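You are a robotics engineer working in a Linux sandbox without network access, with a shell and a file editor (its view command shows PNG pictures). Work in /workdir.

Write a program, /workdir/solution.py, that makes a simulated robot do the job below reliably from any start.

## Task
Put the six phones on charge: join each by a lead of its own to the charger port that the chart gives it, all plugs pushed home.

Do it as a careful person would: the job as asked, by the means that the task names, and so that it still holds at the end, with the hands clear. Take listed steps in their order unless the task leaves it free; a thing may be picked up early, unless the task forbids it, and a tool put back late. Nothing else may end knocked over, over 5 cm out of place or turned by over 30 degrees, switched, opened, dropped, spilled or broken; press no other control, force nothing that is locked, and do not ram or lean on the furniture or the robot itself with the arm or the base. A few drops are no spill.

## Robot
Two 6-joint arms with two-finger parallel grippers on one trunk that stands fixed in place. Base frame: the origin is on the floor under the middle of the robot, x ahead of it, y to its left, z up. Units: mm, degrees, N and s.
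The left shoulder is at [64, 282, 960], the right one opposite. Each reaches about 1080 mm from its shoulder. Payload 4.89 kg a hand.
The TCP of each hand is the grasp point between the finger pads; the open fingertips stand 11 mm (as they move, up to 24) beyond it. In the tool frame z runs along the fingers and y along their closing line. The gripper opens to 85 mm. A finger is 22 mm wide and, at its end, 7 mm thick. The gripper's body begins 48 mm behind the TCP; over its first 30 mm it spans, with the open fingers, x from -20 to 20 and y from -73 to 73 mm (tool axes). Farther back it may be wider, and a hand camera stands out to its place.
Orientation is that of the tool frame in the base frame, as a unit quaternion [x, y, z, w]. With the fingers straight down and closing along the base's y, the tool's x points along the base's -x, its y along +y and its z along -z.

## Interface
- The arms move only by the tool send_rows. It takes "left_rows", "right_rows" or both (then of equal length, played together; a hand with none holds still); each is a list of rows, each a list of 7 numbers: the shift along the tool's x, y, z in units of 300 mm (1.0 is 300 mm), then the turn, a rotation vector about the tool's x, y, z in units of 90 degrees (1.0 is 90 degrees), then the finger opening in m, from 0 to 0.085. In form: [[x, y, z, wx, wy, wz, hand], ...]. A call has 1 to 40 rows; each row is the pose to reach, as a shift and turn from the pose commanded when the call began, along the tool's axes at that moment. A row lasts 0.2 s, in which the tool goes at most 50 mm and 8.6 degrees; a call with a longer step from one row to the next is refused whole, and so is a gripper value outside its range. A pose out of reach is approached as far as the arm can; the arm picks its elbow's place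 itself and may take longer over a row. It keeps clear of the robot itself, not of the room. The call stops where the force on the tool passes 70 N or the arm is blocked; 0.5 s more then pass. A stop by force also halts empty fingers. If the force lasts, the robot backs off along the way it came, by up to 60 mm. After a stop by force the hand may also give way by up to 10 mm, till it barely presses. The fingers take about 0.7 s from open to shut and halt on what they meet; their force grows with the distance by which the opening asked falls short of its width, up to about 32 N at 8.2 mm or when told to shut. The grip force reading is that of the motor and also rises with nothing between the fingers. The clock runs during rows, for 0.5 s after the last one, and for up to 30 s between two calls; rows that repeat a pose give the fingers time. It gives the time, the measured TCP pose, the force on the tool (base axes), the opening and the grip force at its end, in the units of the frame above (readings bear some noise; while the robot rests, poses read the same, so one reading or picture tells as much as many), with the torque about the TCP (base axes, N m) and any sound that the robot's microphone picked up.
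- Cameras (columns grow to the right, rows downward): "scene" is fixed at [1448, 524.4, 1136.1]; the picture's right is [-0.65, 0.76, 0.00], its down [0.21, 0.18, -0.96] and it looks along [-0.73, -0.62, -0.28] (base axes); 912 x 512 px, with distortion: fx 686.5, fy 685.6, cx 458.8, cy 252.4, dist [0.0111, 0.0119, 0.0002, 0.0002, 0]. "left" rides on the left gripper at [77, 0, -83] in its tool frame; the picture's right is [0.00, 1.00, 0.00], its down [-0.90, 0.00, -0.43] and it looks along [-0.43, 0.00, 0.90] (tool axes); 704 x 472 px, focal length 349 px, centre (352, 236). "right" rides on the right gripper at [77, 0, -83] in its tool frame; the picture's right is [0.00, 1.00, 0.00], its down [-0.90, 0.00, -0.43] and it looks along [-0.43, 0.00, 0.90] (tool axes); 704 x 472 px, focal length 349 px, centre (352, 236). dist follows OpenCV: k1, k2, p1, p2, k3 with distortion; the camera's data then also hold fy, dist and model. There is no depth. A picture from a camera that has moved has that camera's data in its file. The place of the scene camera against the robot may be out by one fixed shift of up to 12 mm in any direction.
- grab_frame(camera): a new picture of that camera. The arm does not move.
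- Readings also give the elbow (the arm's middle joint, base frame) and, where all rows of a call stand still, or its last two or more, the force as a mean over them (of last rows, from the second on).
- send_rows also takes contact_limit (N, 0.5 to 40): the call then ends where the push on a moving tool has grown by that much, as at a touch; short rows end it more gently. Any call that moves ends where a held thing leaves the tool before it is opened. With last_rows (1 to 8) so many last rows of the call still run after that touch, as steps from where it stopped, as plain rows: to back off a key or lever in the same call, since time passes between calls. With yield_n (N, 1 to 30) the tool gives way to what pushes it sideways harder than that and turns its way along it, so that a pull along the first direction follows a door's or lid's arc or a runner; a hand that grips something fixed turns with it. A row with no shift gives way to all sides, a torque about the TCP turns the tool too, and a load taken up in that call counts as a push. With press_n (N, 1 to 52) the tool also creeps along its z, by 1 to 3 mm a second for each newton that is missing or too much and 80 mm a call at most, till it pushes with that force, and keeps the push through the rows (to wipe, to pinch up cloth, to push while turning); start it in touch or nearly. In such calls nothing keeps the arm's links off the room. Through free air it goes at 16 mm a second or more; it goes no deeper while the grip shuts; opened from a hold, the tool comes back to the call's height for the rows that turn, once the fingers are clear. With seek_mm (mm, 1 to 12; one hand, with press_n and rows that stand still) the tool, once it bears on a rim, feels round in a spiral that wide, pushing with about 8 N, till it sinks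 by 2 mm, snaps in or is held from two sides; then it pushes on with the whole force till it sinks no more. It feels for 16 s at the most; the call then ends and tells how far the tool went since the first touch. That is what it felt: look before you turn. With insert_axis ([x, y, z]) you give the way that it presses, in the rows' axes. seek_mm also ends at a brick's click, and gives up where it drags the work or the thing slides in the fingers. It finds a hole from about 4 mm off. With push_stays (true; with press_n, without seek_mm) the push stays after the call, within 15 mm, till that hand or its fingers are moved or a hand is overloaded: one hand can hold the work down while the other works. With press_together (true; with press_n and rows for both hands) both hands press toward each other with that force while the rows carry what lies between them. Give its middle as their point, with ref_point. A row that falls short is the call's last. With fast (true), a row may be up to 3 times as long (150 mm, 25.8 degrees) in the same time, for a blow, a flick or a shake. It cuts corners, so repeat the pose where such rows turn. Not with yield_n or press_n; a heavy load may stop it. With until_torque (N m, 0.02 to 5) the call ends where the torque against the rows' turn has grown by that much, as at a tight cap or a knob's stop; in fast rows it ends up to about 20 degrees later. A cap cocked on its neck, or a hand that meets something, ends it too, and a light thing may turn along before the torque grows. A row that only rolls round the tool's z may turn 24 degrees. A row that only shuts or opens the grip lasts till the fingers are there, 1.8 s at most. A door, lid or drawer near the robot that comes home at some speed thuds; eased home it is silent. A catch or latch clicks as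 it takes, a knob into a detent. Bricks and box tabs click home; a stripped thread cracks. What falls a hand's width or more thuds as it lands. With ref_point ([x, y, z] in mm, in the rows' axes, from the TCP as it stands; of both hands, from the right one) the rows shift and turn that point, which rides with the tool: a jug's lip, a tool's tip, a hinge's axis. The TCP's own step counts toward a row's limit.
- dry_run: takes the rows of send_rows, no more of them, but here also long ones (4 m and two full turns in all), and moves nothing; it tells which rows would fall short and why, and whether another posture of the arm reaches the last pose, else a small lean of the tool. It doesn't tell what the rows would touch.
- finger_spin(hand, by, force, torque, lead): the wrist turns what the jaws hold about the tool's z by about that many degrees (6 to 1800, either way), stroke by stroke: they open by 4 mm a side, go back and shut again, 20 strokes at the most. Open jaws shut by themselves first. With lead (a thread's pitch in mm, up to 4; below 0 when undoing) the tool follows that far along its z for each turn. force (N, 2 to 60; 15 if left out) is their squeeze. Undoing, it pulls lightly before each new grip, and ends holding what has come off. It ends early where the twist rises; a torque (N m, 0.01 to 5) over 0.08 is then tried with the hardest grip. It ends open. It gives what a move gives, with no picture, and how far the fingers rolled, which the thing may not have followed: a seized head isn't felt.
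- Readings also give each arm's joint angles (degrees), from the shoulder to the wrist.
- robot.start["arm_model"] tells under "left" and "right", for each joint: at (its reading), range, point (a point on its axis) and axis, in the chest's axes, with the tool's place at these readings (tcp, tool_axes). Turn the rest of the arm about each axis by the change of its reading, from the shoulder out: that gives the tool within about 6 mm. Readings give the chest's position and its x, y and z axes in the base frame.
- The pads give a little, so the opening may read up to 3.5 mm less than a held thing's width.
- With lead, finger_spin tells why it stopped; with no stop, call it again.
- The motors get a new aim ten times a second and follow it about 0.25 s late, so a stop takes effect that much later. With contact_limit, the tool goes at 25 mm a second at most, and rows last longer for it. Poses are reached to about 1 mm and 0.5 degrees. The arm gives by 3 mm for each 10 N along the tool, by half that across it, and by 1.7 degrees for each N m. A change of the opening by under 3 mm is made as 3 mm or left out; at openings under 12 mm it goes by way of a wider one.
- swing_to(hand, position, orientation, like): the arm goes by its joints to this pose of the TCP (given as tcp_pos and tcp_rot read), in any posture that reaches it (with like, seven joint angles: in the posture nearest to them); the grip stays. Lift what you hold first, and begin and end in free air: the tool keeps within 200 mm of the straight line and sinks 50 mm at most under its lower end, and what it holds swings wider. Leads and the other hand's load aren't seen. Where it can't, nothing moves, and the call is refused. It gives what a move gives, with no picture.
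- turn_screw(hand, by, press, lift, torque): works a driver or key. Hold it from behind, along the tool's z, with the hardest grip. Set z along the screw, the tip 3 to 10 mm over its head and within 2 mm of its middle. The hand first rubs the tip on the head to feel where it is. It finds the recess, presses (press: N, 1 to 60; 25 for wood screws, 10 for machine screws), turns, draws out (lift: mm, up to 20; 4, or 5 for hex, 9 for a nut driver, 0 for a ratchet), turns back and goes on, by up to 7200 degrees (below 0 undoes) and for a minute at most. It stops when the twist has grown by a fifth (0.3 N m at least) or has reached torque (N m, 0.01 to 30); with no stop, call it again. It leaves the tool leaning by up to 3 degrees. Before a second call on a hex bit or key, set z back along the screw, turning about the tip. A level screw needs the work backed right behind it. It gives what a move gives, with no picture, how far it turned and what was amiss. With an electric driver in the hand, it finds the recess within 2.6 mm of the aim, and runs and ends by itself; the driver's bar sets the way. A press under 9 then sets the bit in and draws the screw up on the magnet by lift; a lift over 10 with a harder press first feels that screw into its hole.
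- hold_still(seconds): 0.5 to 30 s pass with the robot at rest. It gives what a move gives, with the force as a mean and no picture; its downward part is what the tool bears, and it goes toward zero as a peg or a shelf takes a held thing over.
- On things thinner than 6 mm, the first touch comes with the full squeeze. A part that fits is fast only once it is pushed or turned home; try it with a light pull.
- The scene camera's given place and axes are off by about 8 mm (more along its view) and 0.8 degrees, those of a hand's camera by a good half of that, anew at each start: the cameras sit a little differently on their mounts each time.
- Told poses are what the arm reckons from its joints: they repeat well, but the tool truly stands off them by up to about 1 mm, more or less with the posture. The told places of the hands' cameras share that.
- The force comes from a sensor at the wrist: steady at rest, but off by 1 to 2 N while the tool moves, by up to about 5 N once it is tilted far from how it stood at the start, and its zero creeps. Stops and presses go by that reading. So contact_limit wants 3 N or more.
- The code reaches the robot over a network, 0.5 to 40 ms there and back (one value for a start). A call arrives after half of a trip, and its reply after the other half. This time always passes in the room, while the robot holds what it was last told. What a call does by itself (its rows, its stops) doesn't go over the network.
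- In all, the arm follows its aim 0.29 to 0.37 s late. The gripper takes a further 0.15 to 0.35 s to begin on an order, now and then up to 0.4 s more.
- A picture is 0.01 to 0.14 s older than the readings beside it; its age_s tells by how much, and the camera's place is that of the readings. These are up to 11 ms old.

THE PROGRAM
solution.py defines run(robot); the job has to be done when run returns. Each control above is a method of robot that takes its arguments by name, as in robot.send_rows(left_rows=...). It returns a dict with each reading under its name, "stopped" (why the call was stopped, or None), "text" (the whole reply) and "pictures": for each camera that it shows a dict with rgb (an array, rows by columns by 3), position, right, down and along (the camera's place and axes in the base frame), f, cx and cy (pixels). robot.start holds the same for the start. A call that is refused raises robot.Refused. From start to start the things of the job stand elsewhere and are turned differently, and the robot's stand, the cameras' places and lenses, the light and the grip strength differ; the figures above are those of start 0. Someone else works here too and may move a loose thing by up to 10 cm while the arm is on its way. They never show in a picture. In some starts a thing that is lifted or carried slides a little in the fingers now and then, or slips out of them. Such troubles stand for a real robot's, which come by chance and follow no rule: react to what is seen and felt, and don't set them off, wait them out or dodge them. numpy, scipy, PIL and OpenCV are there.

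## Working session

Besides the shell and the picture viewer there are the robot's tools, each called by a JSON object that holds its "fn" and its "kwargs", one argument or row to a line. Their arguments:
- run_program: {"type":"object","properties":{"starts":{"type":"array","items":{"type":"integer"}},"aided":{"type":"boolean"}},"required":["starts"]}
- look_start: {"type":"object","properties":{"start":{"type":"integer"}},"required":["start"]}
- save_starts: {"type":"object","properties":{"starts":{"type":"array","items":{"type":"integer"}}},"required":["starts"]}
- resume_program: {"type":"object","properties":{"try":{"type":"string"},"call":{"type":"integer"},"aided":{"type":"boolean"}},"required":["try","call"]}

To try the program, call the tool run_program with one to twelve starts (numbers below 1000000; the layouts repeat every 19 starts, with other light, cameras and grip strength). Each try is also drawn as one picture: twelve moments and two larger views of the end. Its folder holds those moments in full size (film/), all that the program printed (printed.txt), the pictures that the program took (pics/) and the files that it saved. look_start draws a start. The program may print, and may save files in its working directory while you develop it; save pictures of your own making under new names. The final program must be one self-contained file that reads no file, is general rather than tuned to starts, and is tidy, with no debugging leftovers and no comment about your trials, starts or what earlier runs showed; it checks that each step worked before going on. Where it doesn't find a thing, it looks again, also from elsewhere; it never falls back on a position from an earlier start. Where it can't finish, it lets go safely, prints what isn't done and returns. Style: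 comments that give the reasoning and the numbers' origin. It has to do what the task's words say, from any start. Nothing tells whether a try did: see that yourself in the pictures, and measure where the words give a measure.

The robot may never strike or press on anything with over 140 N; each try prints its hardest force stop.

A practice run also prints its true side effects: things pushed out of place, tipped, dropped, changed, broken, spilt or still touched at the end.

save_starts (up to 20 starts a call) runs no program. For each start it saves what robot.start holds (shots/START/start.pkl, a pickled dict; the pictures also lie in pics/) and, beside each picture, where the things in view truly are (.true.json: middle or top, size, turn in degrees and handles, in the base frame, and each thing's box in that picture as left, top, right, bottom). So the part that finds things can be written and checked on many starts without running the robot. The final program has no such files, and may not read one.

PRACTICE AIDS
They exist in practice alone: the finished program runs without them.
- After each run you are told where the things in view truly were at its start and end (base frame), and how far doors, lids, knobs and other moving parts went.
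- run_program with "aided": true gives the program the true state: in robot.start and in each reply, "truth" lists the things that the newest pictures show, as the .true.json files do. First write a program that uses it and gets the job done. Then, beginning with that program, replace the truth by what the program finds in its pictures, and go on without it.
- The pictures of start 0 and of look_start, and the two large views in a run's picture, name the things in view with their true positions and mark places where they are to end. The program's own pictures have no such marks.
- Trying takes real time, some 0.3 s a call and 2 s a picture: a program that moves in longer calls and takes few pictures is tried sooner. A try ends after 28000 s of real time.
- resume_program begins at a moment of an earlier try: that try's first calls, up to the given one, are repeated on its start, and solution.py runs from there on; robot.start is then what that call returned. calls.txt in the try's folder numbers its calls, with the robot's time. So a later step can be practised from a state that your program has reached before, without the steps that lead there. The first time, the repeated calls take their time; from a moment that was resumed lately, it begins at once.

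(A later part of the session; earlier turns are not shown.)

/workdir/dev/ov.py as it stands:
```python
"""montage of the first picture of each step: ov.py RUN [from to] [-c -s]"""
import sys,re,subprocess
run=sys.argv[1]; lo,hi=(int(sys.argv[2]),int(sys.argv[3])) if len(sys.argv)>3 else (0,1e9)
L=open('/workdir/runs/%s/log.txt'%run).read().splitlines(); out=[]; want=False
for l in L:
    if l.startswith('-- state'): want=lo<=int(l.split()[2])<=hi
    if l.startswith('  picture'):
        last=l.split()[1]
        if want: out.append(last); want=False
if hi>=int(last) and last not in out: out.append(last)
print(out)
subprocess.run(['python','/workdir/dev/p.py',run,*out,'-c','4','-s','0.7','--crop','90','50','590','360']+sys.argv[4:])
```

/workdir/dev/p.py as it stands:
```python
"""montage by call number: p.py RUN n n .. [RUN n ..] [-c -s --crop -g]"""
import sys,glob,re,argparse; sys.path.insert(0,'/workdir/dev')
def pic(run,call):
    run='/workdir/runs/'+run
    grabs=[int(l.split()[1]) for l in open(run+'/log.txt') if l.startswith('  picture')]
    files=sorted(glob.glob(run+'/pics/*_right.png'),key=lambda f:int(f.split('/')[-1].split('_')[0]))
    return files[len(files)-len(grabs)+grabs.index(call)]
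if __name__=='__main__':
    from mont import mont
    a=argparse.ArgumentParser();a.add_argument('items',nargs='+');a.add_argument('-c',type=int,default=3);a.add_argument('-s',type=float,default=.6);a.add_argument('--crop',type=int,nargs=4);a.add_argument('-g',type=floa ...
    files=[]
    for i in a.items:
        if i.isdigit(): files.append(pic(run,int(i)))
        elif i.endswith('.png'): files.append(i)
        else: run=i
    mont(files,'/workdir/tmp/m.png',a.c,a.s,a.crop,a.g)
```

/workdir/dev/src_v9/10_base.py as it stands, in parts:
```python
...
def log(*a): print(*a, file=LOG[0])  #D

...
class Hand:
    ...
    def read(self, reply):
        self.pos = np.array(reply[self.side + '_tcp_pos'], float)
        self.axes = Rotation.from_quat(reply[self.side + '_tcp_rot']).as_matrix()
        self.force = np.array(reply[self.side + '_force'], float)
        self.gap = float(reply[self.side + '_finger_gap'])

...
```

View /workdir/tmp/m.png

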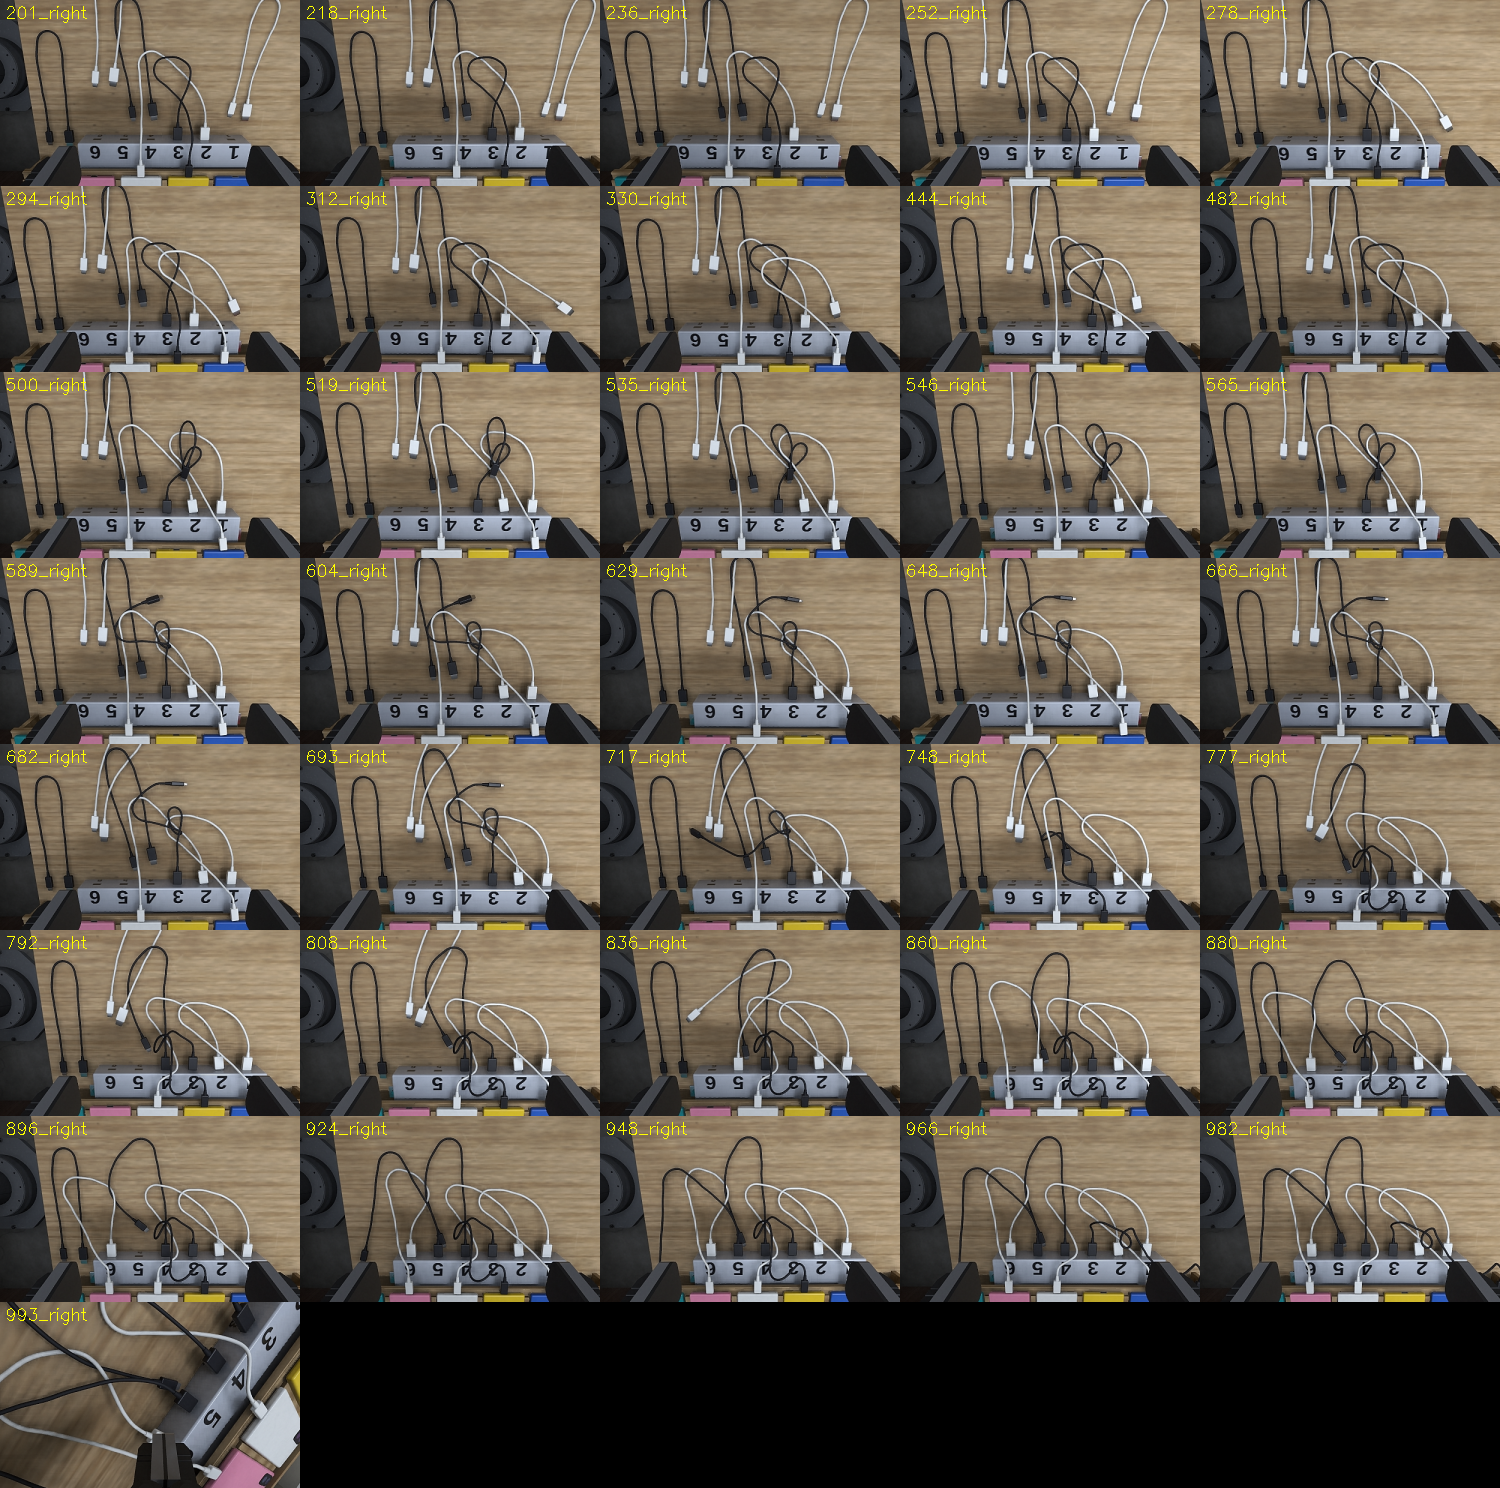

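```bash
cd /workdir && python dev/s.py 037_start193 100 930 | cut -c1-250; python dev/ov.py 037_start193 100 930 -c 5 -s 0.6
```

```text
S101[103] shift ww(1025,-7,156>(926,13,106[105][107] q0.78 sl0,-30,36
S113[115] ww(944,12,118 q0.70)>port1[117][119] q0.68 shift ww(942,12,117>(901,-12,105 sl0,0,18
S124[126][128][130] sw(912,-46,128 q0.63)>phone5[132][134] q0.72 shift sw(911,-46,127>(926,-42,105 shift ww(905,-11,104>(876,-7,104[136][138] q0.63 sl0,0,6
S143[145][147][149] ww(883,-9,95 q0.58)>port1[151][153] q0.60 lying ww(883,-10,95 q0.61) other 0.51 e6/16 take0,10,0[163] level 120 10 10 0.8 ins[168] t8.1 t9.4 r11.3 r12.7 r11.3 r10.2 r8.8 r11.4[179] TROUBLE the wide plug has slid back between the f
S185[187] sw(875,-32,97 q0.65)>phone5[189][191] q0.69 shift sw(875,-32,97>(881,-17,97 shift ww(881,18,95>(861,38,95[193][195] q0.32 z746.2 t-10.8 lying ww(867,11,93 q0.27) other 0.41 TROUBLE the wide plug is not where it was seen
S195[197][199][201] sw(875,-32,97 q0.66)>phone5[203][205] q0.68 shift sw(875,-31,97>(881,-17,97 shift ww(881,18,95>(846,24,95[207][209] q0.57 z748.0 t0.0 lying ww(930,10,198 q0.57) other 0.58 sl0,-45,21 e6/0
S215[217][219][221] sw(873,-24,96 q0.67)>phone5[223][225] q0.71 e6/0 take0,0,0 ins[234] [-0.3 -3. 0.4] 90.0 90 t3.0 OK [-0.9 3.5 -0.3]
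S238[240][242][244] ?ww(889,18,151 q0.57)>port1[246][248] q0.53 z748.6 t0.0 lying ww(950,-57,222 q0.50) other 0.60 TROUBLE the wide plug is not where it was seen
S248[250][252][254] ?ww(889,18,151 q0.57)>port1[256][258] q0.36 z747.5 t16.7 lying ww(905,-25,101 q0.31) other 0.54 TROUBLE the wide plug is not where it was seen
S258[260][262][264] ?ww(889,18,151 q0.57)>port1 HEARD: pop'] hang [815.9 72.6 744. ] [ 805.4 17.3 1194.6] True ins[277] [-0.3 1.2 0. ] 90.0 90 t6.6 OK [-1.5 -0.1 0. ]
S281[283] ?ww(816,73,160 q0.57)>port1[285][287] q0.22 z746.2 t10.6 lying ww(823,73,174 q-0.13) other 0.28 TROUBLE the wide plug is not where it was seen
S288[290][292][294] ?ww(816,73,160 q0.57)>port1[296][298] q0.47 z745.1 t5.2 lying ww(839,32,153 q0.33) other 0.62 TROUBLE the wide plug is not where it was seen
S299[301][303][305] ?ww(816,73,160 q0.57)>port1[307][309] q0.03 z774.3 t17.7 lying ww(823,73,174 q-0.13) other -0.02 TROUBLE the wide plug is not where it was seen
S310[312] ?ww(816,73,160 q0.57)>port1 HEARD: pop'] hang [806. 92.6 744. ] [ 796.3 37.8 1194.6] True ins[325] [-1.1 0.7 -0. ] 90.0 90 t7.0 OK [-1.1 -0.7 0. ]
S329[331] ?ww(806,93,160 q0.57)>port1[333][335] q0.47 z745.9 t9.0 lying ww(838,36,158 q0.34) other 0.62 TROUBLE the wide plug is not where it was seen
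S336[338][340][342] ?ww(806,93,160 q0.57)>port1[344][346] q-0.16 z754.6 t-27.1 lying ww(810,79,156 q-0.18) other -0.13 TROUBLE the wide plug is not where it was seen
S347[349][351][353] HEARD: pop'] ins[361] [-0.4 -0.1 -0.5] 90.0 90 t6.5 OK [-1.7 0. 0.8]
S365[367][369][371] ?ww(806,93,160 q0.57)>port1[373][375] q0.51 z750.8 t0.0 lying ww(875,18,67 q0.33) other 0.64 TROUBLE the wide plug is not where it was seen
S375[377][379][381] wb(774,-17,99 q0.69)>port4[383][385] q0.74 take0,0,0 ins side-43[394] [-0.8 -1.2 0.2] 90.0 90 t8.7 OK [-0.6 0.3 -0.2]
S398[400][402][404] sb(734,-27,120 q0.68)>phone4[406][408] q0.74 take0,0,0 ins[417] [-0.5 -1.2 -0.8] 90.0 90 t5.6 OK [-0.9 1.4 -0.1]
S421[423] ww(700,-2,95 q0.74)>port6[425][427] q0.78 take0,0,0 ins[436] [-0.5 -1.4 -0.2] 90.0 90 t-0.8 t-1.0 t3.0 r8.3 OK(1, 0) [-0.3 0.7 -0. ]
S447[449] sw(663,-10,76 q0.74)>phone2[451][453] q0.79 e6/0 take0,0,0 ins[462] [-0.2 -2.3 -0.5] 90.0 90 t6.0 OK [-0.8 1.1 -0.3]
S466[468] HEARD: pop'] ins side31[478] [-1.1 -0.5 0.1] 90.0 90 t9.4 OK [-0.2 -0.3 -0.3]
S482[484][486][488] wb(635,52,114 q0.67)>port5[490][492] q0.72 take0,0,0 ins[501] t9.0 OK [-0.1 0. 0.3]
S505[507][509][511] sb(600,22,39 q0.61)>phone1[513][515] q0.63 other 0.54 e-6/-32 take0,0,0 TROUBLE a cable holds the fingers off the small plug
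S521[523][525][527] sb(600,21,39 q0.64)>phone1[529][531] q0.64 e0/-20 take0,0,0 ins[541] t6.6 OK [-0.5 0.7 0.1]
S545[547] ?ww(806,93,160 q0.57)>port1 HEARD: pop'] hang [805.9 72.6 744. ] [ 796.2 17.5 1194.1] True ins[560] [-0.6 0.5 -2.2] 90.0 88 t-0.4 t-0.3 t-0.3 t-0.2 t2.7 r6.6 OK(0, 1) [-0.9 -0.1 1.3]
S577[579] ww(911,3,73 q0.74)>port1[581][583] q0.69 e-6/-16 take0,10,2 TROUBLE a cable holds the fingers off the wide plug
S589[591] ww(911,2,72 q0.74)>port1[593][595] q0.70 e6/-12 take0,10,2 TROUBLE a cable holds the fingers off the wide plug
S601[603] ww(911,7,82 q0.71)>port1[605][607] q0.64 shift ww(910,7,78>(916,-7,78 sl0,15,15 e-6/0
S612[614] ww(916,-4,86 q0.72)>port1[616][618] q0.70 e0/-4 take-5,10,2 ins[628] [-0.5 -1.1 0.5] 89.0 90 t8.3 OK [-0.2 0.6 -0.4][634][636][638][640][642][644][646]
S646 HEARD: pop'] ins[656] [-1. -0. 0.2] 90.0 88 t9.1 OK [-0.3 -0.1 0. ][662][664][666][668][670][672][674][676]
['103', '115', '126', '145', '187', '197', '217', '240', '250', '260', '283', '290', '301', '312', '331', '338', '349', '367', '377', '400', '423', '449', '468', '484', '507', '523', '547', '579', '591', '603', '614', '656', '676']
```

View /workdir/tmp/m.png

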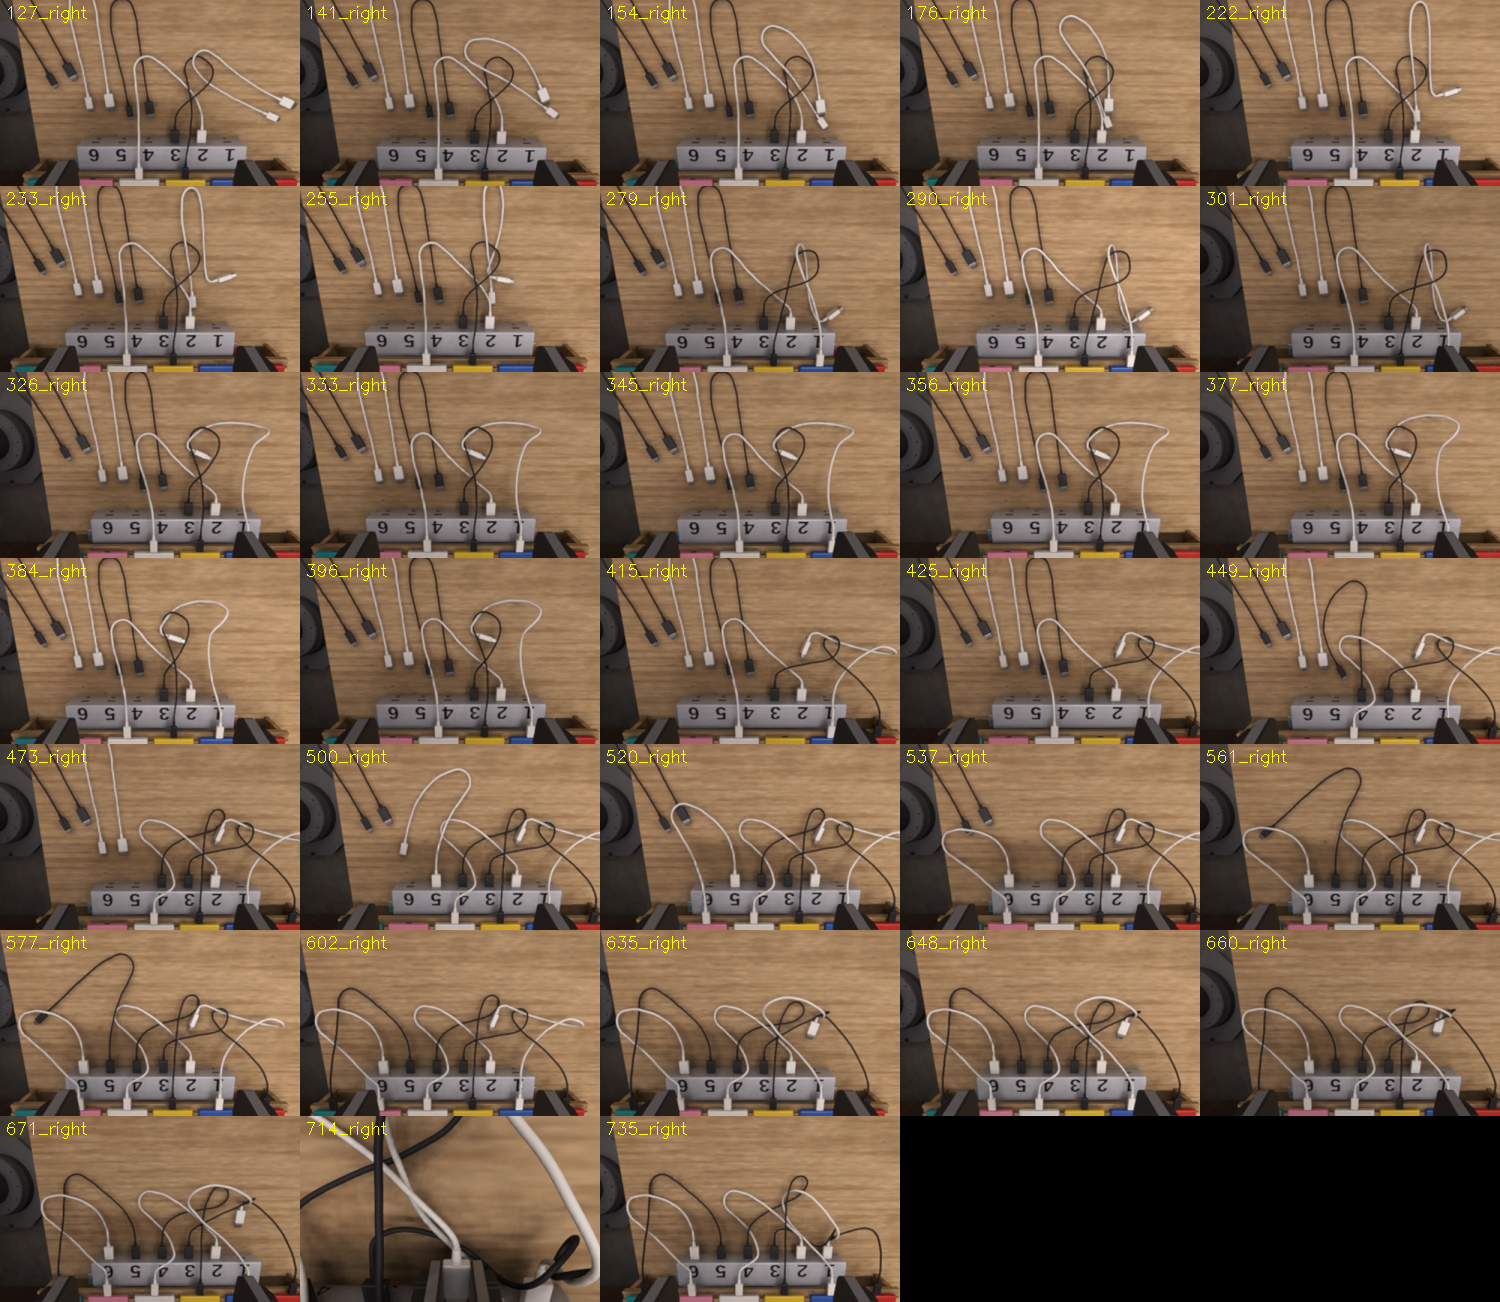

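```bash
cd /workdir && cat > dev/st.sh <<'EOF'
# st.sh RUN STATE : raw log of one step
awk -v s=$2 '/^-- state/{on=($3==s)} on' /workdir/runs/$1/log.txt | grep -v '^  single\|^  overlay' | cut -c1-${3:-170}
EOF
sh dev/st.sh 037_start200 165 | tail -22; sh dev/st.sh 037_start200 251 | tail -22;  sh dev/st.sh 037_start200 429 | tail -22
```

```text
  picture 167
    r 5 aim [615.3  12.4 999.4] at [615.2  11.6 999.8] F [ 1.  -0.6  0.7] gap 85.2 t 334.5  
  picture 169
    r 7 aim [875.3  -7.7 989.4] at [875.4  -7.7 989.5] F [ 0.7 -0.7  1.4] gap 85.2 t 336.8  
  picture 171
overview [ww(947,-28,89 q0.75), sw(920,-25,81 q0.77), wb(774,-28,98 q0.78), sb(737,-33,96 q0.76), wb(616,-82,90 q0.78), ('?', sb(577,-75,86 q0.50), sb(577,-76,85 q0.54)),
===== sw(920,-25,81 q0.77) for phone 5 in the rack
    r 5 aim [795.  -24.9 855.4] at [795.2 -25.8 855.3] F [0.8 0.6 2. ] gap 85.2 t 342.0  
  picture 173
    r 4 aim [902.7 -25.  866.2] at [902.8 -25.1 866.2] F [-0.5  0.   0.9] gap 85.2 t 343.6  
  picture 175
close sw(919,-26,81 q0.78)
   truth small white plug [-0.6 -0.3  0.1] 80.0 tilt 0
  way 0 -16 0.31 of 0.45
take sw(919,-26,81 q0.78) 0 10 2
    r 6 aim [913.8 -45.3 809.4] at [914.1 -45.1 810.4] F [ 0.4 -0.3  2. ] gap 0.0 t 345.9  
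    r 11 aim [915.9 -39.5 774.9] at [915.6 -40.  774.3] F [ 0.1 -0.3  1.5] gap 0.0 t 348.7  
    r 1 aim [915.8 -39.6 774.7] at [915.6 -40.  774.3] F [ 0.3 -0.2  1.3] gap 19.9 t 349.9  
    r 5 aim [915.9 -39.5 766.4] at [915.4 -39.9 766.3] F [1.2 0.  2.4] gap 19.9 t 351.5  
    r 7 aim [918.5 -23.7 766.4] at [917.  -34.2 766.4] F [ 1.4 -0.5  0.7] gap 19.9 t 352.9 stopped in row 4 (right hand): the force on the tool changed by as muc 
TROUBLE a cable holds the fingers off the small plug
    r 5 aim [911.4 -34.2 856.2] at [911.3 -34.5 855.9] F [ 0.7 -0.7  0.8] gap 19.9 t 354.5  
    r 5 aim [635.3  12.4 999.4] at [635.2  12.3 999.5] F [ 0.6 -0.3  0.8] gap 85.2 t 503.3  
  picture 255
    r 7 aim [895.3  -7.7 989.4] at [895.6  -7.  987.8] F [ 1.4 -0.4  1. ] gap 85.2 t 505.4  
  picture 257
overview [ww(944,-47,117 q0.73), wb(774,-28,99 q0.74), sb(737,-33,97 q0.76), ('?', wb(616,-82,91 q0.72), None), sb(577,-83,89 q0.68), ww(707,35,80 q0.75), sw(674,31,82 q0
===== ww(944,-47,117 q0.73) for port 1
    r 5 aim [818.9 -46.9 855.4] at [818.8 -46.9 856.3] F [0.3 0.8 1.3] gap 85.2 t 510.9  
  picture 259
    r 4 aim [916.9 -46.9 870.6] at [916.6 -47.4 870.7] F [-0.7 -0.5  1.2] gap 85.2 t 512.5  
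  picture 261
close ww(943,-47,117 q0.75)
   truth wide white plug [-0.3 -0.1  0.6] 116.0 tilt 0
  way 0 0 0.05 of 0.05
take ww(943,-47,117 q0.75) -15 10 8
    r 7 aim [936.1 -53.9 811.5] at [935.9 -53.8 811.7] F [ 0.5 -0.7  1.4] gap 0.0 t 515.1  
    r 11 aim [939.5 -47.  777.4] at [939.2 -47.1 778. ] F [ 0.4 -0.9  1.4] gap 0.0 t 517.9  
    r 1 aim [939.4 -47.  777.6] at [939.1 -47.1 778. ] F [ 0.7 -0.8  1.4] gap 30.7 t 519.1  
    r 5 aim [939.5 -47.  767.9] at [939.5 -47.1 768.4] F [ 0.7 -0.5  2.1] gap 30.7 t 520.7  
    r 1 aim [939.5 -47.  768. ] at [939.1 -44.7 769.5] F [-0.2 -0.3  1.7] gap 0.5 t 521.8 stopped in row 1 (right hand): the force on the tool passed its limit  
TROUBLE the fingers closed to 0.5 mm on the wide plug
    r 1 aim [939.1 -44.7 769.5] at [939.6 -45.2 769.8] F [ 0.8 -0.6  1.4] gap 10.1 t 523.0  
    r 5 aim [930.1 -45.2 856.2] at [930.4 -45.1 856.4] F [ 0.4 -0.5  1.4] gap 10.1 t 524.6  
    r 9 aim [ 760.3   17.3 1029.4] at [ 761.3   17.5 1029.8] F [ 0.7 -1.3  1.7] gap 85.2 t 813.2  
  picture 431
    r 5 aim [590.3  12.4 999.4] at [589.9  12.5 999.3] F [ 0.  -0.6  0.7] gap 85.2 t 820.0  
  picture 433
    r 7 aim [850.3  -7.7 989.4] at [850.1  -7.4 988.9] F [ 0.7 -0.8  1.9] gap 85.2 t 822.3  
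  picture 435
overview [wb(774,-28,99 q0.79), sb(737,-33,96 q0.79), wb(616,-82,91 q0.73), sb(577,-83,89 q0.73), ww(707,35,80 q0.76), sw(674,31,82 q0.79)]
    r 7 aim [ 808.2 -106.4  856.2] at [ 807.9 -106.9  856.4] F [ 0.9 -0.6  1.6] gap 23.5 t 828.7  
    r 13 aim [ 827.  -106.4  820.9] at [ 827.2 -106.3  820.8] F [-0.2 -0.4  1.1] gap 23.5 t 831.9  
    r 1 aim [ 827.1 -106.4  820.8] at [ 827.2 -106.2  820.9] F [-0.4  0.   1.3] gap 13.7 t 833.4  
    r 9 aim [827.2 -84.2 820.9] at [826.7 -84.7 820.6] F [ 0.  -0.5  0.9] gap 13.7 t 835.8  ['heard: pop']
    r 4 aim [807.8 -84.7 856.2] at [807.4 -84.3 856. ] F [ 0.2 -0.5  0.4] gap 13.7 t 838.1  
insert phone 6 in the rack [ 984.2 -106.5  820.9] -0.8233661355855324 [0. 3. 0.]
    r 8 aim [983.4 -93.  840.9] at [982.8 -92.6 841.3] F [-0.7 -0.3  0.6] gap 13.2 t 840.3  
    r 8 aim [983.4 -96.  820.9] at [984.2 -96.3 820.9] F [ 0.4 -0.2  0.9] gap 13.2 t 842.5  
TROUBLE the fingers are 13.2 mm apart with the small plug
put down sb(850,-12,90 q1.00)
    r 5 aim [965.5 -96.3 856.2] at [965.3 -95.9 856.8] F [ 0.1 -1.   0.5] gap 12.0 t 844.2  
    r 11 aim [843.8  -3.  775.3] at [843.6  -3.5 776.3] F [-0.6 -1.3  4. ] gap 12.0 t 847.0  
    r 8 aim [843.8  -3.  754.3] at [843.7  -3.9 773.5] F [-0.6 -1.   3.4] gap 12.0 t 848.4 stopped in row 4 (right hand): the force on the tool changed by as muc 
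    r 1 aim [843.7  -3.9 773.5] at [843.8  -3.9 773.6] F [ 0.1 -1.   3.8] gap 20.9 t 849.6  
    r 5 aim [799.3  -3.9 856.2] at [799.7  -3.7 854.8] F [ 0.2 -0.2  0.1] gap 20.9 t 851.2  
```

```bash
cd /workdir && for s in 190 198 202 206 207; do echo == $s; python dev/s.py 037_start$s | grep -B1 -A1 TROUBLE | cut -c1-250; done
```

```text
== 190
S185[187][189][191] ww(984,-28,130 q0.76)>port1[193][195] q0.80 shift ww(983,-27,129>(926,-33,105 sl0,0,24
S200[202][204][206] ww(947,-48,131 q0.76)>port1[208][210] q0.78 take-15,-5,10 TROUBLE the fingers closed to 0.0 mm on the wide plug
S217[219][221][223] ww(956,-47,136 q0.77)>port1[225][227] q0.79 take0,-20,6[235] before level [-0.3 -0.7 5.5] 92.0 60 level 90 -20 10 1.3 ins[240] [-0.3 0.4 1.3] 90.0 85 t3.6 t-0.6 t3.4 r4.0 r8.3 OK(-3, 0) [-0.7 2.4 -0.6]
== 198
S40[42] sw(790,20,89 q0.71)>phone3[44][46] q0.73 other 0.71 e6/-12 hemmed shift sw(790,20,90>(804,14,90 sl0,0,0 e6/0
S51[53] sw(796,5,86 q0.73)>phone3[55][57] q0.77 e6/0 take-5,5,0 TROUBLE the fingers closed to 0.0 mm on the small plug
S65[67][69][71] sw(793,3,85 q0.75)>phone3[73][75] q0.75 hemmed shift sw(792,4,85>(804,-6,85 sl0,0,0 e12/0
S80[82][84][86] sw(804,-9,86 q0.77)>phone3[88][90] q0.79 take-10,10,0 TROUBLE something lies beside the small plug
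S95[97][99][101] sw(804,-9,86 q0.77)>phone3[103][105] q0.78 e6/0 take-15,5,0 ins[114] [ 0.2 -1.6 1.4] 90.0 91 t5.9 OK [ 0.1 0.9 -0.4]
--
S133[135][137][139] sb(901,6,132 q0.68)>phone6[141][143] q0.68 e-24/32 hemmed shift sb(900,6,132>(904,-11,105 sl0,0,9
S148[150][152][154] sb(903,-4,126 q0.69)>phone6[156][158] q0.73 e0/-16 take0,0,6 TROUBLE a cable holds the fingers off the small plug
S164[166][168][170] sb(898,-1,131 q0.68)>phone6[172][174] q0.71 e0/-16 take0,0,6 TROUBLE something lies beside the small plug
S179[181][183][185] sb(899,-1,131 q0.66)>phone6[187][189] q0.71 shift sb(898,-0,131>(899,-16,105 sl0,-15,6 e-18/0
S194[196][198][200] sb(899,-6,127 q0.63)>phone6[202][204] q0.67 e0/-20 take0,0,6[213] before level [-0.2 11.5 2.4] 91.0 85 level 40 0 0 1.5 ins[218] [ 0. 10.4 1.3] 90.0 87 t9.7 t9.7 t9.6 t9.6 t9.7 t9.5 t9.8 t9.7 t9.7 t9.6[247] failed [ 0.2 10.4 1.8] 
S254[256][258][260] wb(914,-2,147 q0.75)>port3[262][264] q0.77 e12/28 hemmed shift wb(913,-1,147>(909,14,105 sl0,0,12
--
S447[449] sb(746,-30,89 q0.67)>phone4[451][453] q0.76 e-12/0 take0,0,0 ins[462] [-0.3 -0.4 1.5] 90.0 90 t6.8 OK [-0.2 0.2 -0.4]
S466[468] wb(783,-17,75 q0.71)>port4[470][472] q0.67 e0/-20 take0,0,0 TROUBLE a cable holds the fingers off the wide plug
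S478[480] wb(787,-41,6 q0.76)>port4[482][484] q0.77 e0/4 take0,0,8[496] before level [0.4 0.2 2.2] 91.0 90 level -10 0 0 1.0 ins side-43[501] [-0.2 0.9 1.6] 90.0 90 t9.8 OK [ 0.1 -0.8 -0.1]
== 202
S150[152] ww(971,-33,133 q0.78)>port1[154][156] q0.80 shift ww(971,-33,133>(929,-43,105 sl0,-15,18
S161[163] ww(944,-57,118 q0.69)>port1[165][167] q0.71 take-20,10,6 TROUBLE the wide plug is caught under something, or has slipped put down ww(909,-38,105 q0.71)
S179[181] ww(920,-46,109 q0.80)>port1[183][185] q0.79 e-24/0 take0,10,4[193] before level [ 0.3 -4.2 0.4] 90.0 90 level 90 10 10 1.1 ins[198] [ 0.4 -4.3 1.8] 90.0 98 t-4.4 t-4.5 t-4.3 t-4.2 t-4.3 t-4.1 t-4.6 t-4.3 t-3.9 t-4.3[227] failed [-0.3 -4.2 2
S282[284] ww(909,-43,105 q0.79)>port1[286][288] q0.79 e-12/16 take0,-5,4[298] before level [ 0.1 -0.6 2.5] 90.0 75 level 90 -5 10 -0.8 ins[303] [ 0.4 -0.6 0.8] 90.0 83 t3.1 t-1.2 t2.7 r3.4 r8.2 OK(-3, 0) [ 0.3 2.4 -0.9]
--
S368[370] ww(699,8,107 q0.80)>port6[372][374] q0.79 take0,0,0 ins[383] [-0.4 -0. 0.2] 90.0 90 t9.1 OK [-0. -0.2 -0.3]
S387[389] sw(665,-8,77 q0.79)>phone2[391][393] q0.80 e0/-24 take0,0,0 TROUBLE a cable holds the fingers off the small plug
S399[401] sw(664,-8,77 q0.79)>phone2[403][405] q0.80 e0/-24 take0,0,0 ins[415] [-0.2 0.2 -0.2] 90.0 90 t6.8 OK [ 0.2 -0.2 -0.1]
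== 206
S59[61] sb(911,-31,86 q0.72)>phone6[63][65] q0.75 take0,5,2 ins[74] [-0.3 0.9 0.7] 90.0 90 t6.4 OK [-1.1 -0. -0.1]
S78[80] wb(948,-40,135 q0.74)>port3[82][84] q0.77 take-5,-5,10 TROUBLE the fingers closed to 4.3 mm on the wide plug
S91[93] wb(949,-44,146 q0.75)>port3[95][97] q0.77 shift wb(948,-43,147>(931,-38,105 sl0,-30,12
--
S210[212] wb(794,26,91 q0.76)>port4[214][216] q0.74 take0,0,0 ins side-43[225] [-0.4 0.4 0.9] 90.0 90 t8.9 OK [-1.5 0.1 -0.2]
S229[231] sb(741,-1,110 q0.75)>phone4[233][235] q0.74 e0/-8 take0,0,0 TROUBLE something lies beside the small plug
S240[242] sb(740,-2,109 q0.74)>phone4[244][246] q0.75 e0/-8 take0,0,0 TROUBLE something lies beside the small plug
S251[253] sb(739,-2,108 q0.74)>phone4[255][257] q0.75 shift sb(740,-3,107>(746,-17,105 sl0,0,0
== 207
S189[191][193][195] sw(967,28,195 q0.75)>phone5[197][199] q0.73 z742.9 t4.4 shift sw(968,26,193>(905,-7,143 sl0,-75,24
S205[207][209][211] sw(910,-18,170 q0.74)>phone5[213][215] q0.71 e-6/0 take0,-5,0 TROUBLE something lies beside the small plug
S220[222][224][226] sw(915,-19,179 q0.70)>phone5[228][230] q0.72 take0,-5,2 TROUBLE something lies beside the small plug
S235[237][239][241] sw(916,-24,180 q0.69)>phone5[243][245] q0.67 shift sw(916,-23,180>(900,-17,130 sl0,-30,9 e6/0
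S250[252][254][256] sw(910,-27,174 q0.67)>phone5[258][260] q0.70 z742.9 t4.2 e12/0 take-10,-15,0 TROUBLE the fingers closed to 0.0 mm on the small plug
S267[269][271][273] sw(914,-31,177 q0.67)>phone5[275][277] q0.68 shift sw(914,-30,178>(900,-17,128 sl0,165,-9
S283[286][288][290] sw(912,-30,174 q0.70)>phone5[292][294] q0.71 e6/0 take-10,-15,0 TROUBLE the fingers closed to 0.0 mm on the small plug
S301[303][305][307] sw(914,-38,175 q0.63)>phone5 HEARD: pop'] hang [785.2 122.3 742.1] [ 775.7 66.6 1192.1] True ins[320] [0.7 5. 1. ] 90.0 91 t11.3 t5.4 t8.1 r11.2 r12.6 r12.0 r11.6[332] failed [0.3 4.9 1.1] 90.0 90 TROUBLE the wide plug has slid ba
S339[341][343][345] ww(902,-9,65 q0.74)>port1[347][349] q0.75 z746.6 t19.5 take0,0,0[357] before level [ 0.1 -0.6 3.4] 90.0 82 level -135 0 10 -1.0 ins[362] [ 0.5 -0.7 2.4] 90.0 83 t3.5 t-0.3 t2.3 r3.3 r8.9 OK(-3, 0) [-0.3 1.7 -1.1]
```

```bash
cd /workdir && cat > dev/takes.py <<'EOF'
import glob,re,sys,collections
rows=[]
for f in sorted(glob.glob('/workdir/runs/0*/log.txt')):
    run=f.split('/')[3]
    if int(run[:3])<int(sys.argv[1]) or run[:3]=='036': continue
    for step in open(f).read().split('-- state ')[1:]:
        m=re.search(r'^take (\w)(\w)\((.*?)\) (-?\d+) (-?\d+) (-?\d+)',step,re.M)
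        if not m: continue
        w=re.findall(r'way (-?\d+) (-?\d+) ([\d.]+) of ([\d.]+)',step)
        t=re.search(r'TROUBLE (.*)',step); pokes=len(re.findall(r'  try ',step))
        ih=re.search(r'in hand.*?\[(.*?)\] ([\d.]+) (\d+)',step)
        q=float(re.search(r'q([\d.-]+)',m[3])[1])
        rows.append(dict(run=run,st=step.split()[0],kind=m[1],q=q,g=tuple(map(int,m.groups()[3:])),way=w[-1] if w else None,tr=t and t[1][:34],pokes=pokes,ih=ih and (ih[1],ih[3])))
def show(name,sel):
    r=[x for x in rows if sel(x) and x['q']>0.6]; print('##',name,len(r),'fail',sum(bool(x['tr']) for x in r))
    return r
show('plain',lambda x:x['g'][0]==0 and x['g'][2]<=2 and 0<=x['g'][1]<=10 and x['way'] and x['way'][1]=='0')
for name,sel in (('roll>2',lambda x:x['g'][2]>2),('turn',lambda x:x['g'][0]!=0 and x['g'][2]<=2),('neg pitch',lambda x:x['g'][1]<0 and x['g'][2]<=2),('back',lambda x:x['way'] and x['way'][1]!='0' and x['g'][2]<=2 and x['g'][0]==0)):
    r=show(name,sel)
    for x in sorted(r,key=lambda x:(x['g'][2],abs(x['g'][0]),x['g'][1]) if name!='back' else int(x['way'][1])):
        if name!='back' or x['tr'] or x['pokes']>1: print('  ',x['run'][2:].replace('_start','/'),x['st'],x['kind'],x['g'],x['way'] and ' '.join(x['way']),'|',x['tr'] or 'ok%d'%x['pokes'],x['ih'] and x['ih'][0].split()[1] or '')
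print(collections.Counter((int(x['way'][1]),bool(x['tr'])) for x in rows if x['way'] and x['q']>.6 and x['g'][2]<=2 and x['g'][0]==0).most_common())
for x in show('plain fails',lambda x:x['g'][0]==0 and x['g'][2]<=2 and 0<=x['g'][1]<=10 and x['way'] and x['way'][1]=='0' and x['tr']): print('  ',x['run'][2:].replace('_start','/'),x['st'],x['kind'],x['g'],' '.join(x['way']),x['tr'])
EOF
python dev/takes.py 34
```

```text
## plain 113 fail 3
## roll>2 58 fail 18
   4/26 101 w (0, -15, 4) 0 0 0.03 0.03 | ok1 0.2
   7/202 282 w (0, -5, 4) -12 16 0.48 1.65 | ok3 -0.6
   4/66 79 w (0, 0, 4) 0 0 0.02 0.02 | ok1 -0.9
   4/87 61 s (0, 0, 4) 0 0 0.03 0.03 | ok1 0.4
   5/51 84 w (0, 0, 4) 0 0 0.03 0.03 | ok1 -0.6
   7/202 127 s (0, 0, 4) 0 0 0.17 0.17 | ok1 -0.3
   5/31 138 s (0, 5, 4) 0 0 0.11 0.11 | ok1 -0.3
   5/51 133 s (0, 5, 4) 0 0 0.17 0.17 | ok1 1.2
   5/91 149 s (0, 5, 4) 0 -20 0.23 0.35 | ok1 0.7
   5/31 220 w (0, 10, 4) -24 8 0.30 1.24 | the fingers closed to 0.0 mm on th 
   7/202 179 w (0, 10, 4) -24 0 0.46 1.37 | the plug does not go into port 1 -4.2
   5/131 389 s (-5, 0, 4) 6 4 0.19 0.24 | ok1 -0.2
   5/111 219 w (-5, 10, 4) -30 0 0.35 1.37 | the fingers closed to 0.0 mm on th 
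   7/200 284 w (-5, 10, 4) -30 12 0.46 1.37 | the plug does not go into port 1 -4.4
   7/205 248 w (10, -25, 4) 0 0 0.00 0.00 | the plug does not go into port 1 -3.4
   5/151 99 w (10, -5, 4) 0 0 0.00 0.00 | ok1 -1.2
   5/46 78 s (10, -5, 4) -30 32 1.80 0.04 | the fingers closed to 2.5 mm on th 
   5/46 138 w (10, -5, 4) -6 0 0.05 0.00 | ok1 -2.1
   5/131 523 s (-10, 0, 4) 6 4 0.25 0.32 | ok1 -1.9
   4/87 185 w (-10, 10, 4) 0 0 0.02 0.02 | ok3 -0.4
   5/131 162 w (-10, 20, 4) 0 0 0.20 0.20 | ok1 0.6
   5/91 90 w (-10, 25, 4) 0 -12 0.13 0.37 | ok1 -0.9
   5/46 103 s (15, -5, 4) -12 0 0.22 0.03 | ok1 -2.1
   4/66 224 w (-15, 10, 4) -24 0 0.57 0.09 | the way to the wide plug is barred 
   4/66 239 w (-20, 10, 4) -6 4 0.60 0.43 | ok1 -0.5
   5/151 253 w (-20, 10, 4) -6 0 0.10 0.03 | ok1 0.1
   7/190 217 w (0, -20, 6) 0 0 0.12 0.15 | ok3 -0.7
   4/87 106 w (0, -5, 6) 0 0 0.01 0.01 | ok1 0.
   5/131 105 w (0, -5, 6) 0 0 0.08 0.08 | ok1 -1.9
   5/31 91 w (0, -5, 6) -6 0 0.07 0.02 | ok1 -0.3
   5/71 89 w (0, -5, 6) 0 0 0.01 0.01 | ok1 0.5
   7/198 269 w (0, -5, 6) 0 0 0.01 0.01 | ok1 -1.2
   5/111 100 w (0, 0, 6) 0 0 0.02 0.02 | ok1 -1.7
   7/198 148 s (0, 0, 6) 0 -16 0.17 0.17 | a cable holds the fingers off the  
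   7/198 164 s (0, 0, 6) 0 -16 0.29 0.22 | something lies beside the small pl 
   7/198 194 s (0, 0, 6) 0 -20 0.27 0.29 | the small plug has slid back betwe 11.5
   5/71 221 w (5, -20, 6) -6 0 0.05 0.00 | the right hand was held up at [884 
   5/51 246 w (-5, -5, 6) 0 0 0.06 0.06 | ok1 1.1
   7/190 158 s (-5, 5, 6) -6 0 0.12 0.08 | ok1 1.6
   5/46 224 w (-5, 10, 6) 0 -4 0.05 0.06 | ok1 -3.2
   5/31 246 w (10, -10, 6) -6 0 0.34 0.02 | the right hand was held up at [884 
   5/111 302 w (-10, 5, 6) 0 0 0.33 0.64 | the wide plug is caught under some 
   5/111 370 w (-10, 10, 6) 0 8 0.58 0.16 | ok3 -0.5
   5/51 186 w (-10, 10, 6) 0 0 0.03 0.03 | ok1 0.5
   7/193 78 w (-10, 15, 6) 0 0 0.01 0.01 | ok1 -2.2
   7/202 161 w (-20, 10, 6) 0 0 0.08 0.08 | the wide plug is caught under some 
   7/198 478 w (0, 0, 8) 0 4 0.14 0.31 | ok1 0.2
   7/200 106 w (0, 0, 8) 0 0 0.04 0.04 | ok1 -0.9
   7/200 830 w (0, 0, 8) 0 0 0.06 0.06 | ok1 
   7/207 105 w (0, 0, 8) 0 0 0.06 0.06 | ok1 -0.9
   7/206 102 w (-10, 0, 8) 0 0 0.02 0.08 | ok1 -0.2
   7/200 251 w (-15, 10, 8) 0 0 0.05 0.05 | the fingers closed to 0.5 mm on th 
   7/205 80 w (0, 0, 10) 0 0 0.03 0.03 | the fingers closed to 8.1 mm on th 
   7/206 78 w (-5, -5, 10) 0 0 0.01 0.01 | the fingers closed to 4.3 mm on th 
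   7/202 80 w (-5, 0, 10) 0 0 0.01 0.01 | ok1 -0.9
   7/190 200 w (-15, -5, 10) 0 0 0.03 0.03 | the fingers closed to 0.0 mm on th 
   7/198 376 w (-15, 10, 10) 0 0 0.02 0.02 | ok1 -2.7
   7/206 173 w (-15, 10, 10) 0 0 0.04 0.04 | ok1 -1.3
## turn 24 fail 6
   5/91 231 s (5, 0, 0) -6 -36 0.40 0.12 | ok1 3.
   7/190 398 s (-5, 0, 0) 0 8 0.12 0.21 | ok1 
   7/207 531 w (5, 0, 0) 0 0 0.07 0.07 | ok1 
   7/198 51 s (-5, 5, 0) 6 0 1.27 1.34 | the fingers closed to 0.0 mm on th 
   5/151 391 w (5, 10, 0) 0 0 1.21 1.21 | ok1 
   7/207 250 s (-10, -15, 0) 12 0 0.19 0.20 | the fingers closed to 0.0 mm on th 
   7/207 283 s (-10, -15, 0) 6 0 1.45 1.64 | the fingers closed to 0.0 mm on th 
   5/151 411 s (10, 0, 0) 0 0 0.03 0.03 | ok1 
   5/51 345 s (-10, 0, 0) 0 -16 0.19 1.09 | ok1 
   7/198 578 s (10, 0, 0) 0 0 0.07 0.07 | ok1 
   4/46 570 s (10, 10, 0) 0 -8 0.73 0.88 | the small plug is caught under som 
   7/198 80 s (-10, 10, 0) 0 0 0.25 0.07 | something lies beside the small pl 
   4/26 203 s (10, 20, 0) 0 0 0.08 0.08 | ok1 0.4
   7/198 95 s (-15, 5, 0) 6 0 0.37 0.10 | ok1 -1.6
   5/111 194 w (20, -25, 0) 0 0 0.02 0.02 | the wide plug is caught under some 
   4/46 495 w (-5, 0, 2) -18 0 0.46 0.31 | ok3 -0.3
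   5/131 479 s (-5, 0, 2) 6 4 0.23 0.31 | ok1 -1.3
   4/26 60 s (-5, 10, 2) 0 0 0.02 0.02 | ok1 0.8
   4/66 166 s (-5, 10, 2) 0 0 0.03 0.03 | ok1 -0.3
   5/71 251 w (-5, 10, 2) 0 0 0.22 0.03 | ok7 0.1
   7/193 612 w (-5, 10, 2) 0 -4 0.59 0.65 | ok1 -1.1
   7/190 82 w (-5, 15, 2) 0 0 0.01 0.01 | ok3 1.9
   7/206 148 s (-5, 15, 2) 0 4 0.29 0.38 | ok1 0.1
   5/131 219 s (-10, 0, 2) 0 0 0.15 0.15 | ok1 0.8
## neg pitch 6 fail 5
   7/207 205 s (0, -5, 0) -6 0 0.79 0.50 | something lies beside the small pl 
   7/207 250 s (-10, -15, 0) 12 0 0.19 0.20 | the fingers closed to 0.0 mm on th 
   7/207 283 s (-10, -15, 0) 6 0 1.45 1.64 | the fingers closed to 0.0 mm on th 
   5/111 194 w (20, -25, 0) 0 0 0.02 0.02 | the wide plug is caught under some 
   7/198 296 s (0, -5, 2) 0 0 0.61 0.54 | ok1 -1.3
   7/207 220 s (0, -5, 2) 0 0 0.36 0.39 | something lies beside the small pl 
## back 62 fail 20
   7/193 505 s (0, 0, 0) -6 -32 0.51 3.24 | a cable holds the fingers off the  
   5/111 413 w (0, 0, 0) -6 -24 0.70 1.34 | the wide plug has slid back betwee 6.7
   7/202 387 s (0, 0, 0) 0 -24 0.26 0.44 | a cable holds the fingers off the  
   5/151 154 s (0, 15, 2) 0 -20 0.31 0.33 | something lies beside the small pl 
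   7/198 466 w (0, 0, 0) 0 -20 0.30 0.45 | a cable holds the fingers off the  
   7/193 577 w (0, 10, 2) -6 -16 0.32 0.86 | a cable holds the fingers off the  
   7/200 165 s (0, 10, 2) 0 -16 0.31 0.45 | a cable holds the fingers off the  
   7/200 181 s (0, 10, 2) 0 -16 0.37 0.47 | a cable holds the fingers off the  
   7/200 532 s (0, 0, 0) -6 -16 0.37 1.23 | the way to the small plug is barre 
   7/200 547 s (0, 0, 0) -6 -16 0.68 1.38 | the fingers are 6.5 mm apart with  
   4/26 275 s (0, 0, 0) 0 -12 0.60 1.26 | something lies beside the small pl 
   4/26 286 s (0, 0, 0) -12 -12 0.73 0.89 | something lies beside the small pl 
   4/46 40 s (0, 0, 0) 6 -12 0.72 1.62 | the small plug is caught under som 
   5/46 40 s (0, 0, 0) 6 -12 0.76 1.69 | the small plug is caught under som 
   7/193 589 w (0, 10, 2) 6 -12 0.78 0.91 | a cable holds the fingers off the  
   5/111 576 w (0, 0, 0) 0 -8 0.12 0.52 | the wide plug is caught under some 
   7/206 229 s (0, 0, 0) 0 -8 0.11 0.05 | something lies beside the small pl 
   7/206 240 s (0, 0, 0) 0 -8 0.22 0.27 | something lies beside the small pl 
   4/46 58 s (0, 0, 0) 6 -4 1.28 1.86 | ok16 -3.5
   7/200 393 w (0, 0, 2) -12 -4 0.31 1.28 | ok3 -0.8
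   7/205 581 w (0, 0, 0) 0 -4 0.11 0.11 | ok3 0.6
   5/131 568 s (0, 0, 0) 6 4 0.25 0.35 | the right hand was held up at [835 
   5/131 649 s (0, 0, 0) -18 16 1.26 2.14 | the fingers closed to 2.4 mm on th 
[((0, False), 117), ((-4, False), 12), ((0, True), 6), ((4, False), 6), ((-24, False), 6), ((8, False), 6), ((-12, True), 5), ((-16, True), 5), ((-16, False), 3), ((-8, True), 3), ((-8, False), 3), ((-28, False), 2), ((12, False), 2), ((-24, True), 2), ((-20, True), 2), ((4, True), 1), ((16, True), 1), ((-32, False), 1), ((-32, True), 1), ((-20, False), 1)]
## plain fails 3 fail 3
   4/46 450 w (0, 0, 0) 0 0 0.03 0.03 something lies beside the wide plu
   4/46 465 w (0, 0, 0) 0 0 0.17 0.14 something lies beside the wide plu
   5/91 251 w (0, 0, 0) 0 0 0.07 0.07 the fingers closed to 7.9 mm on th
```

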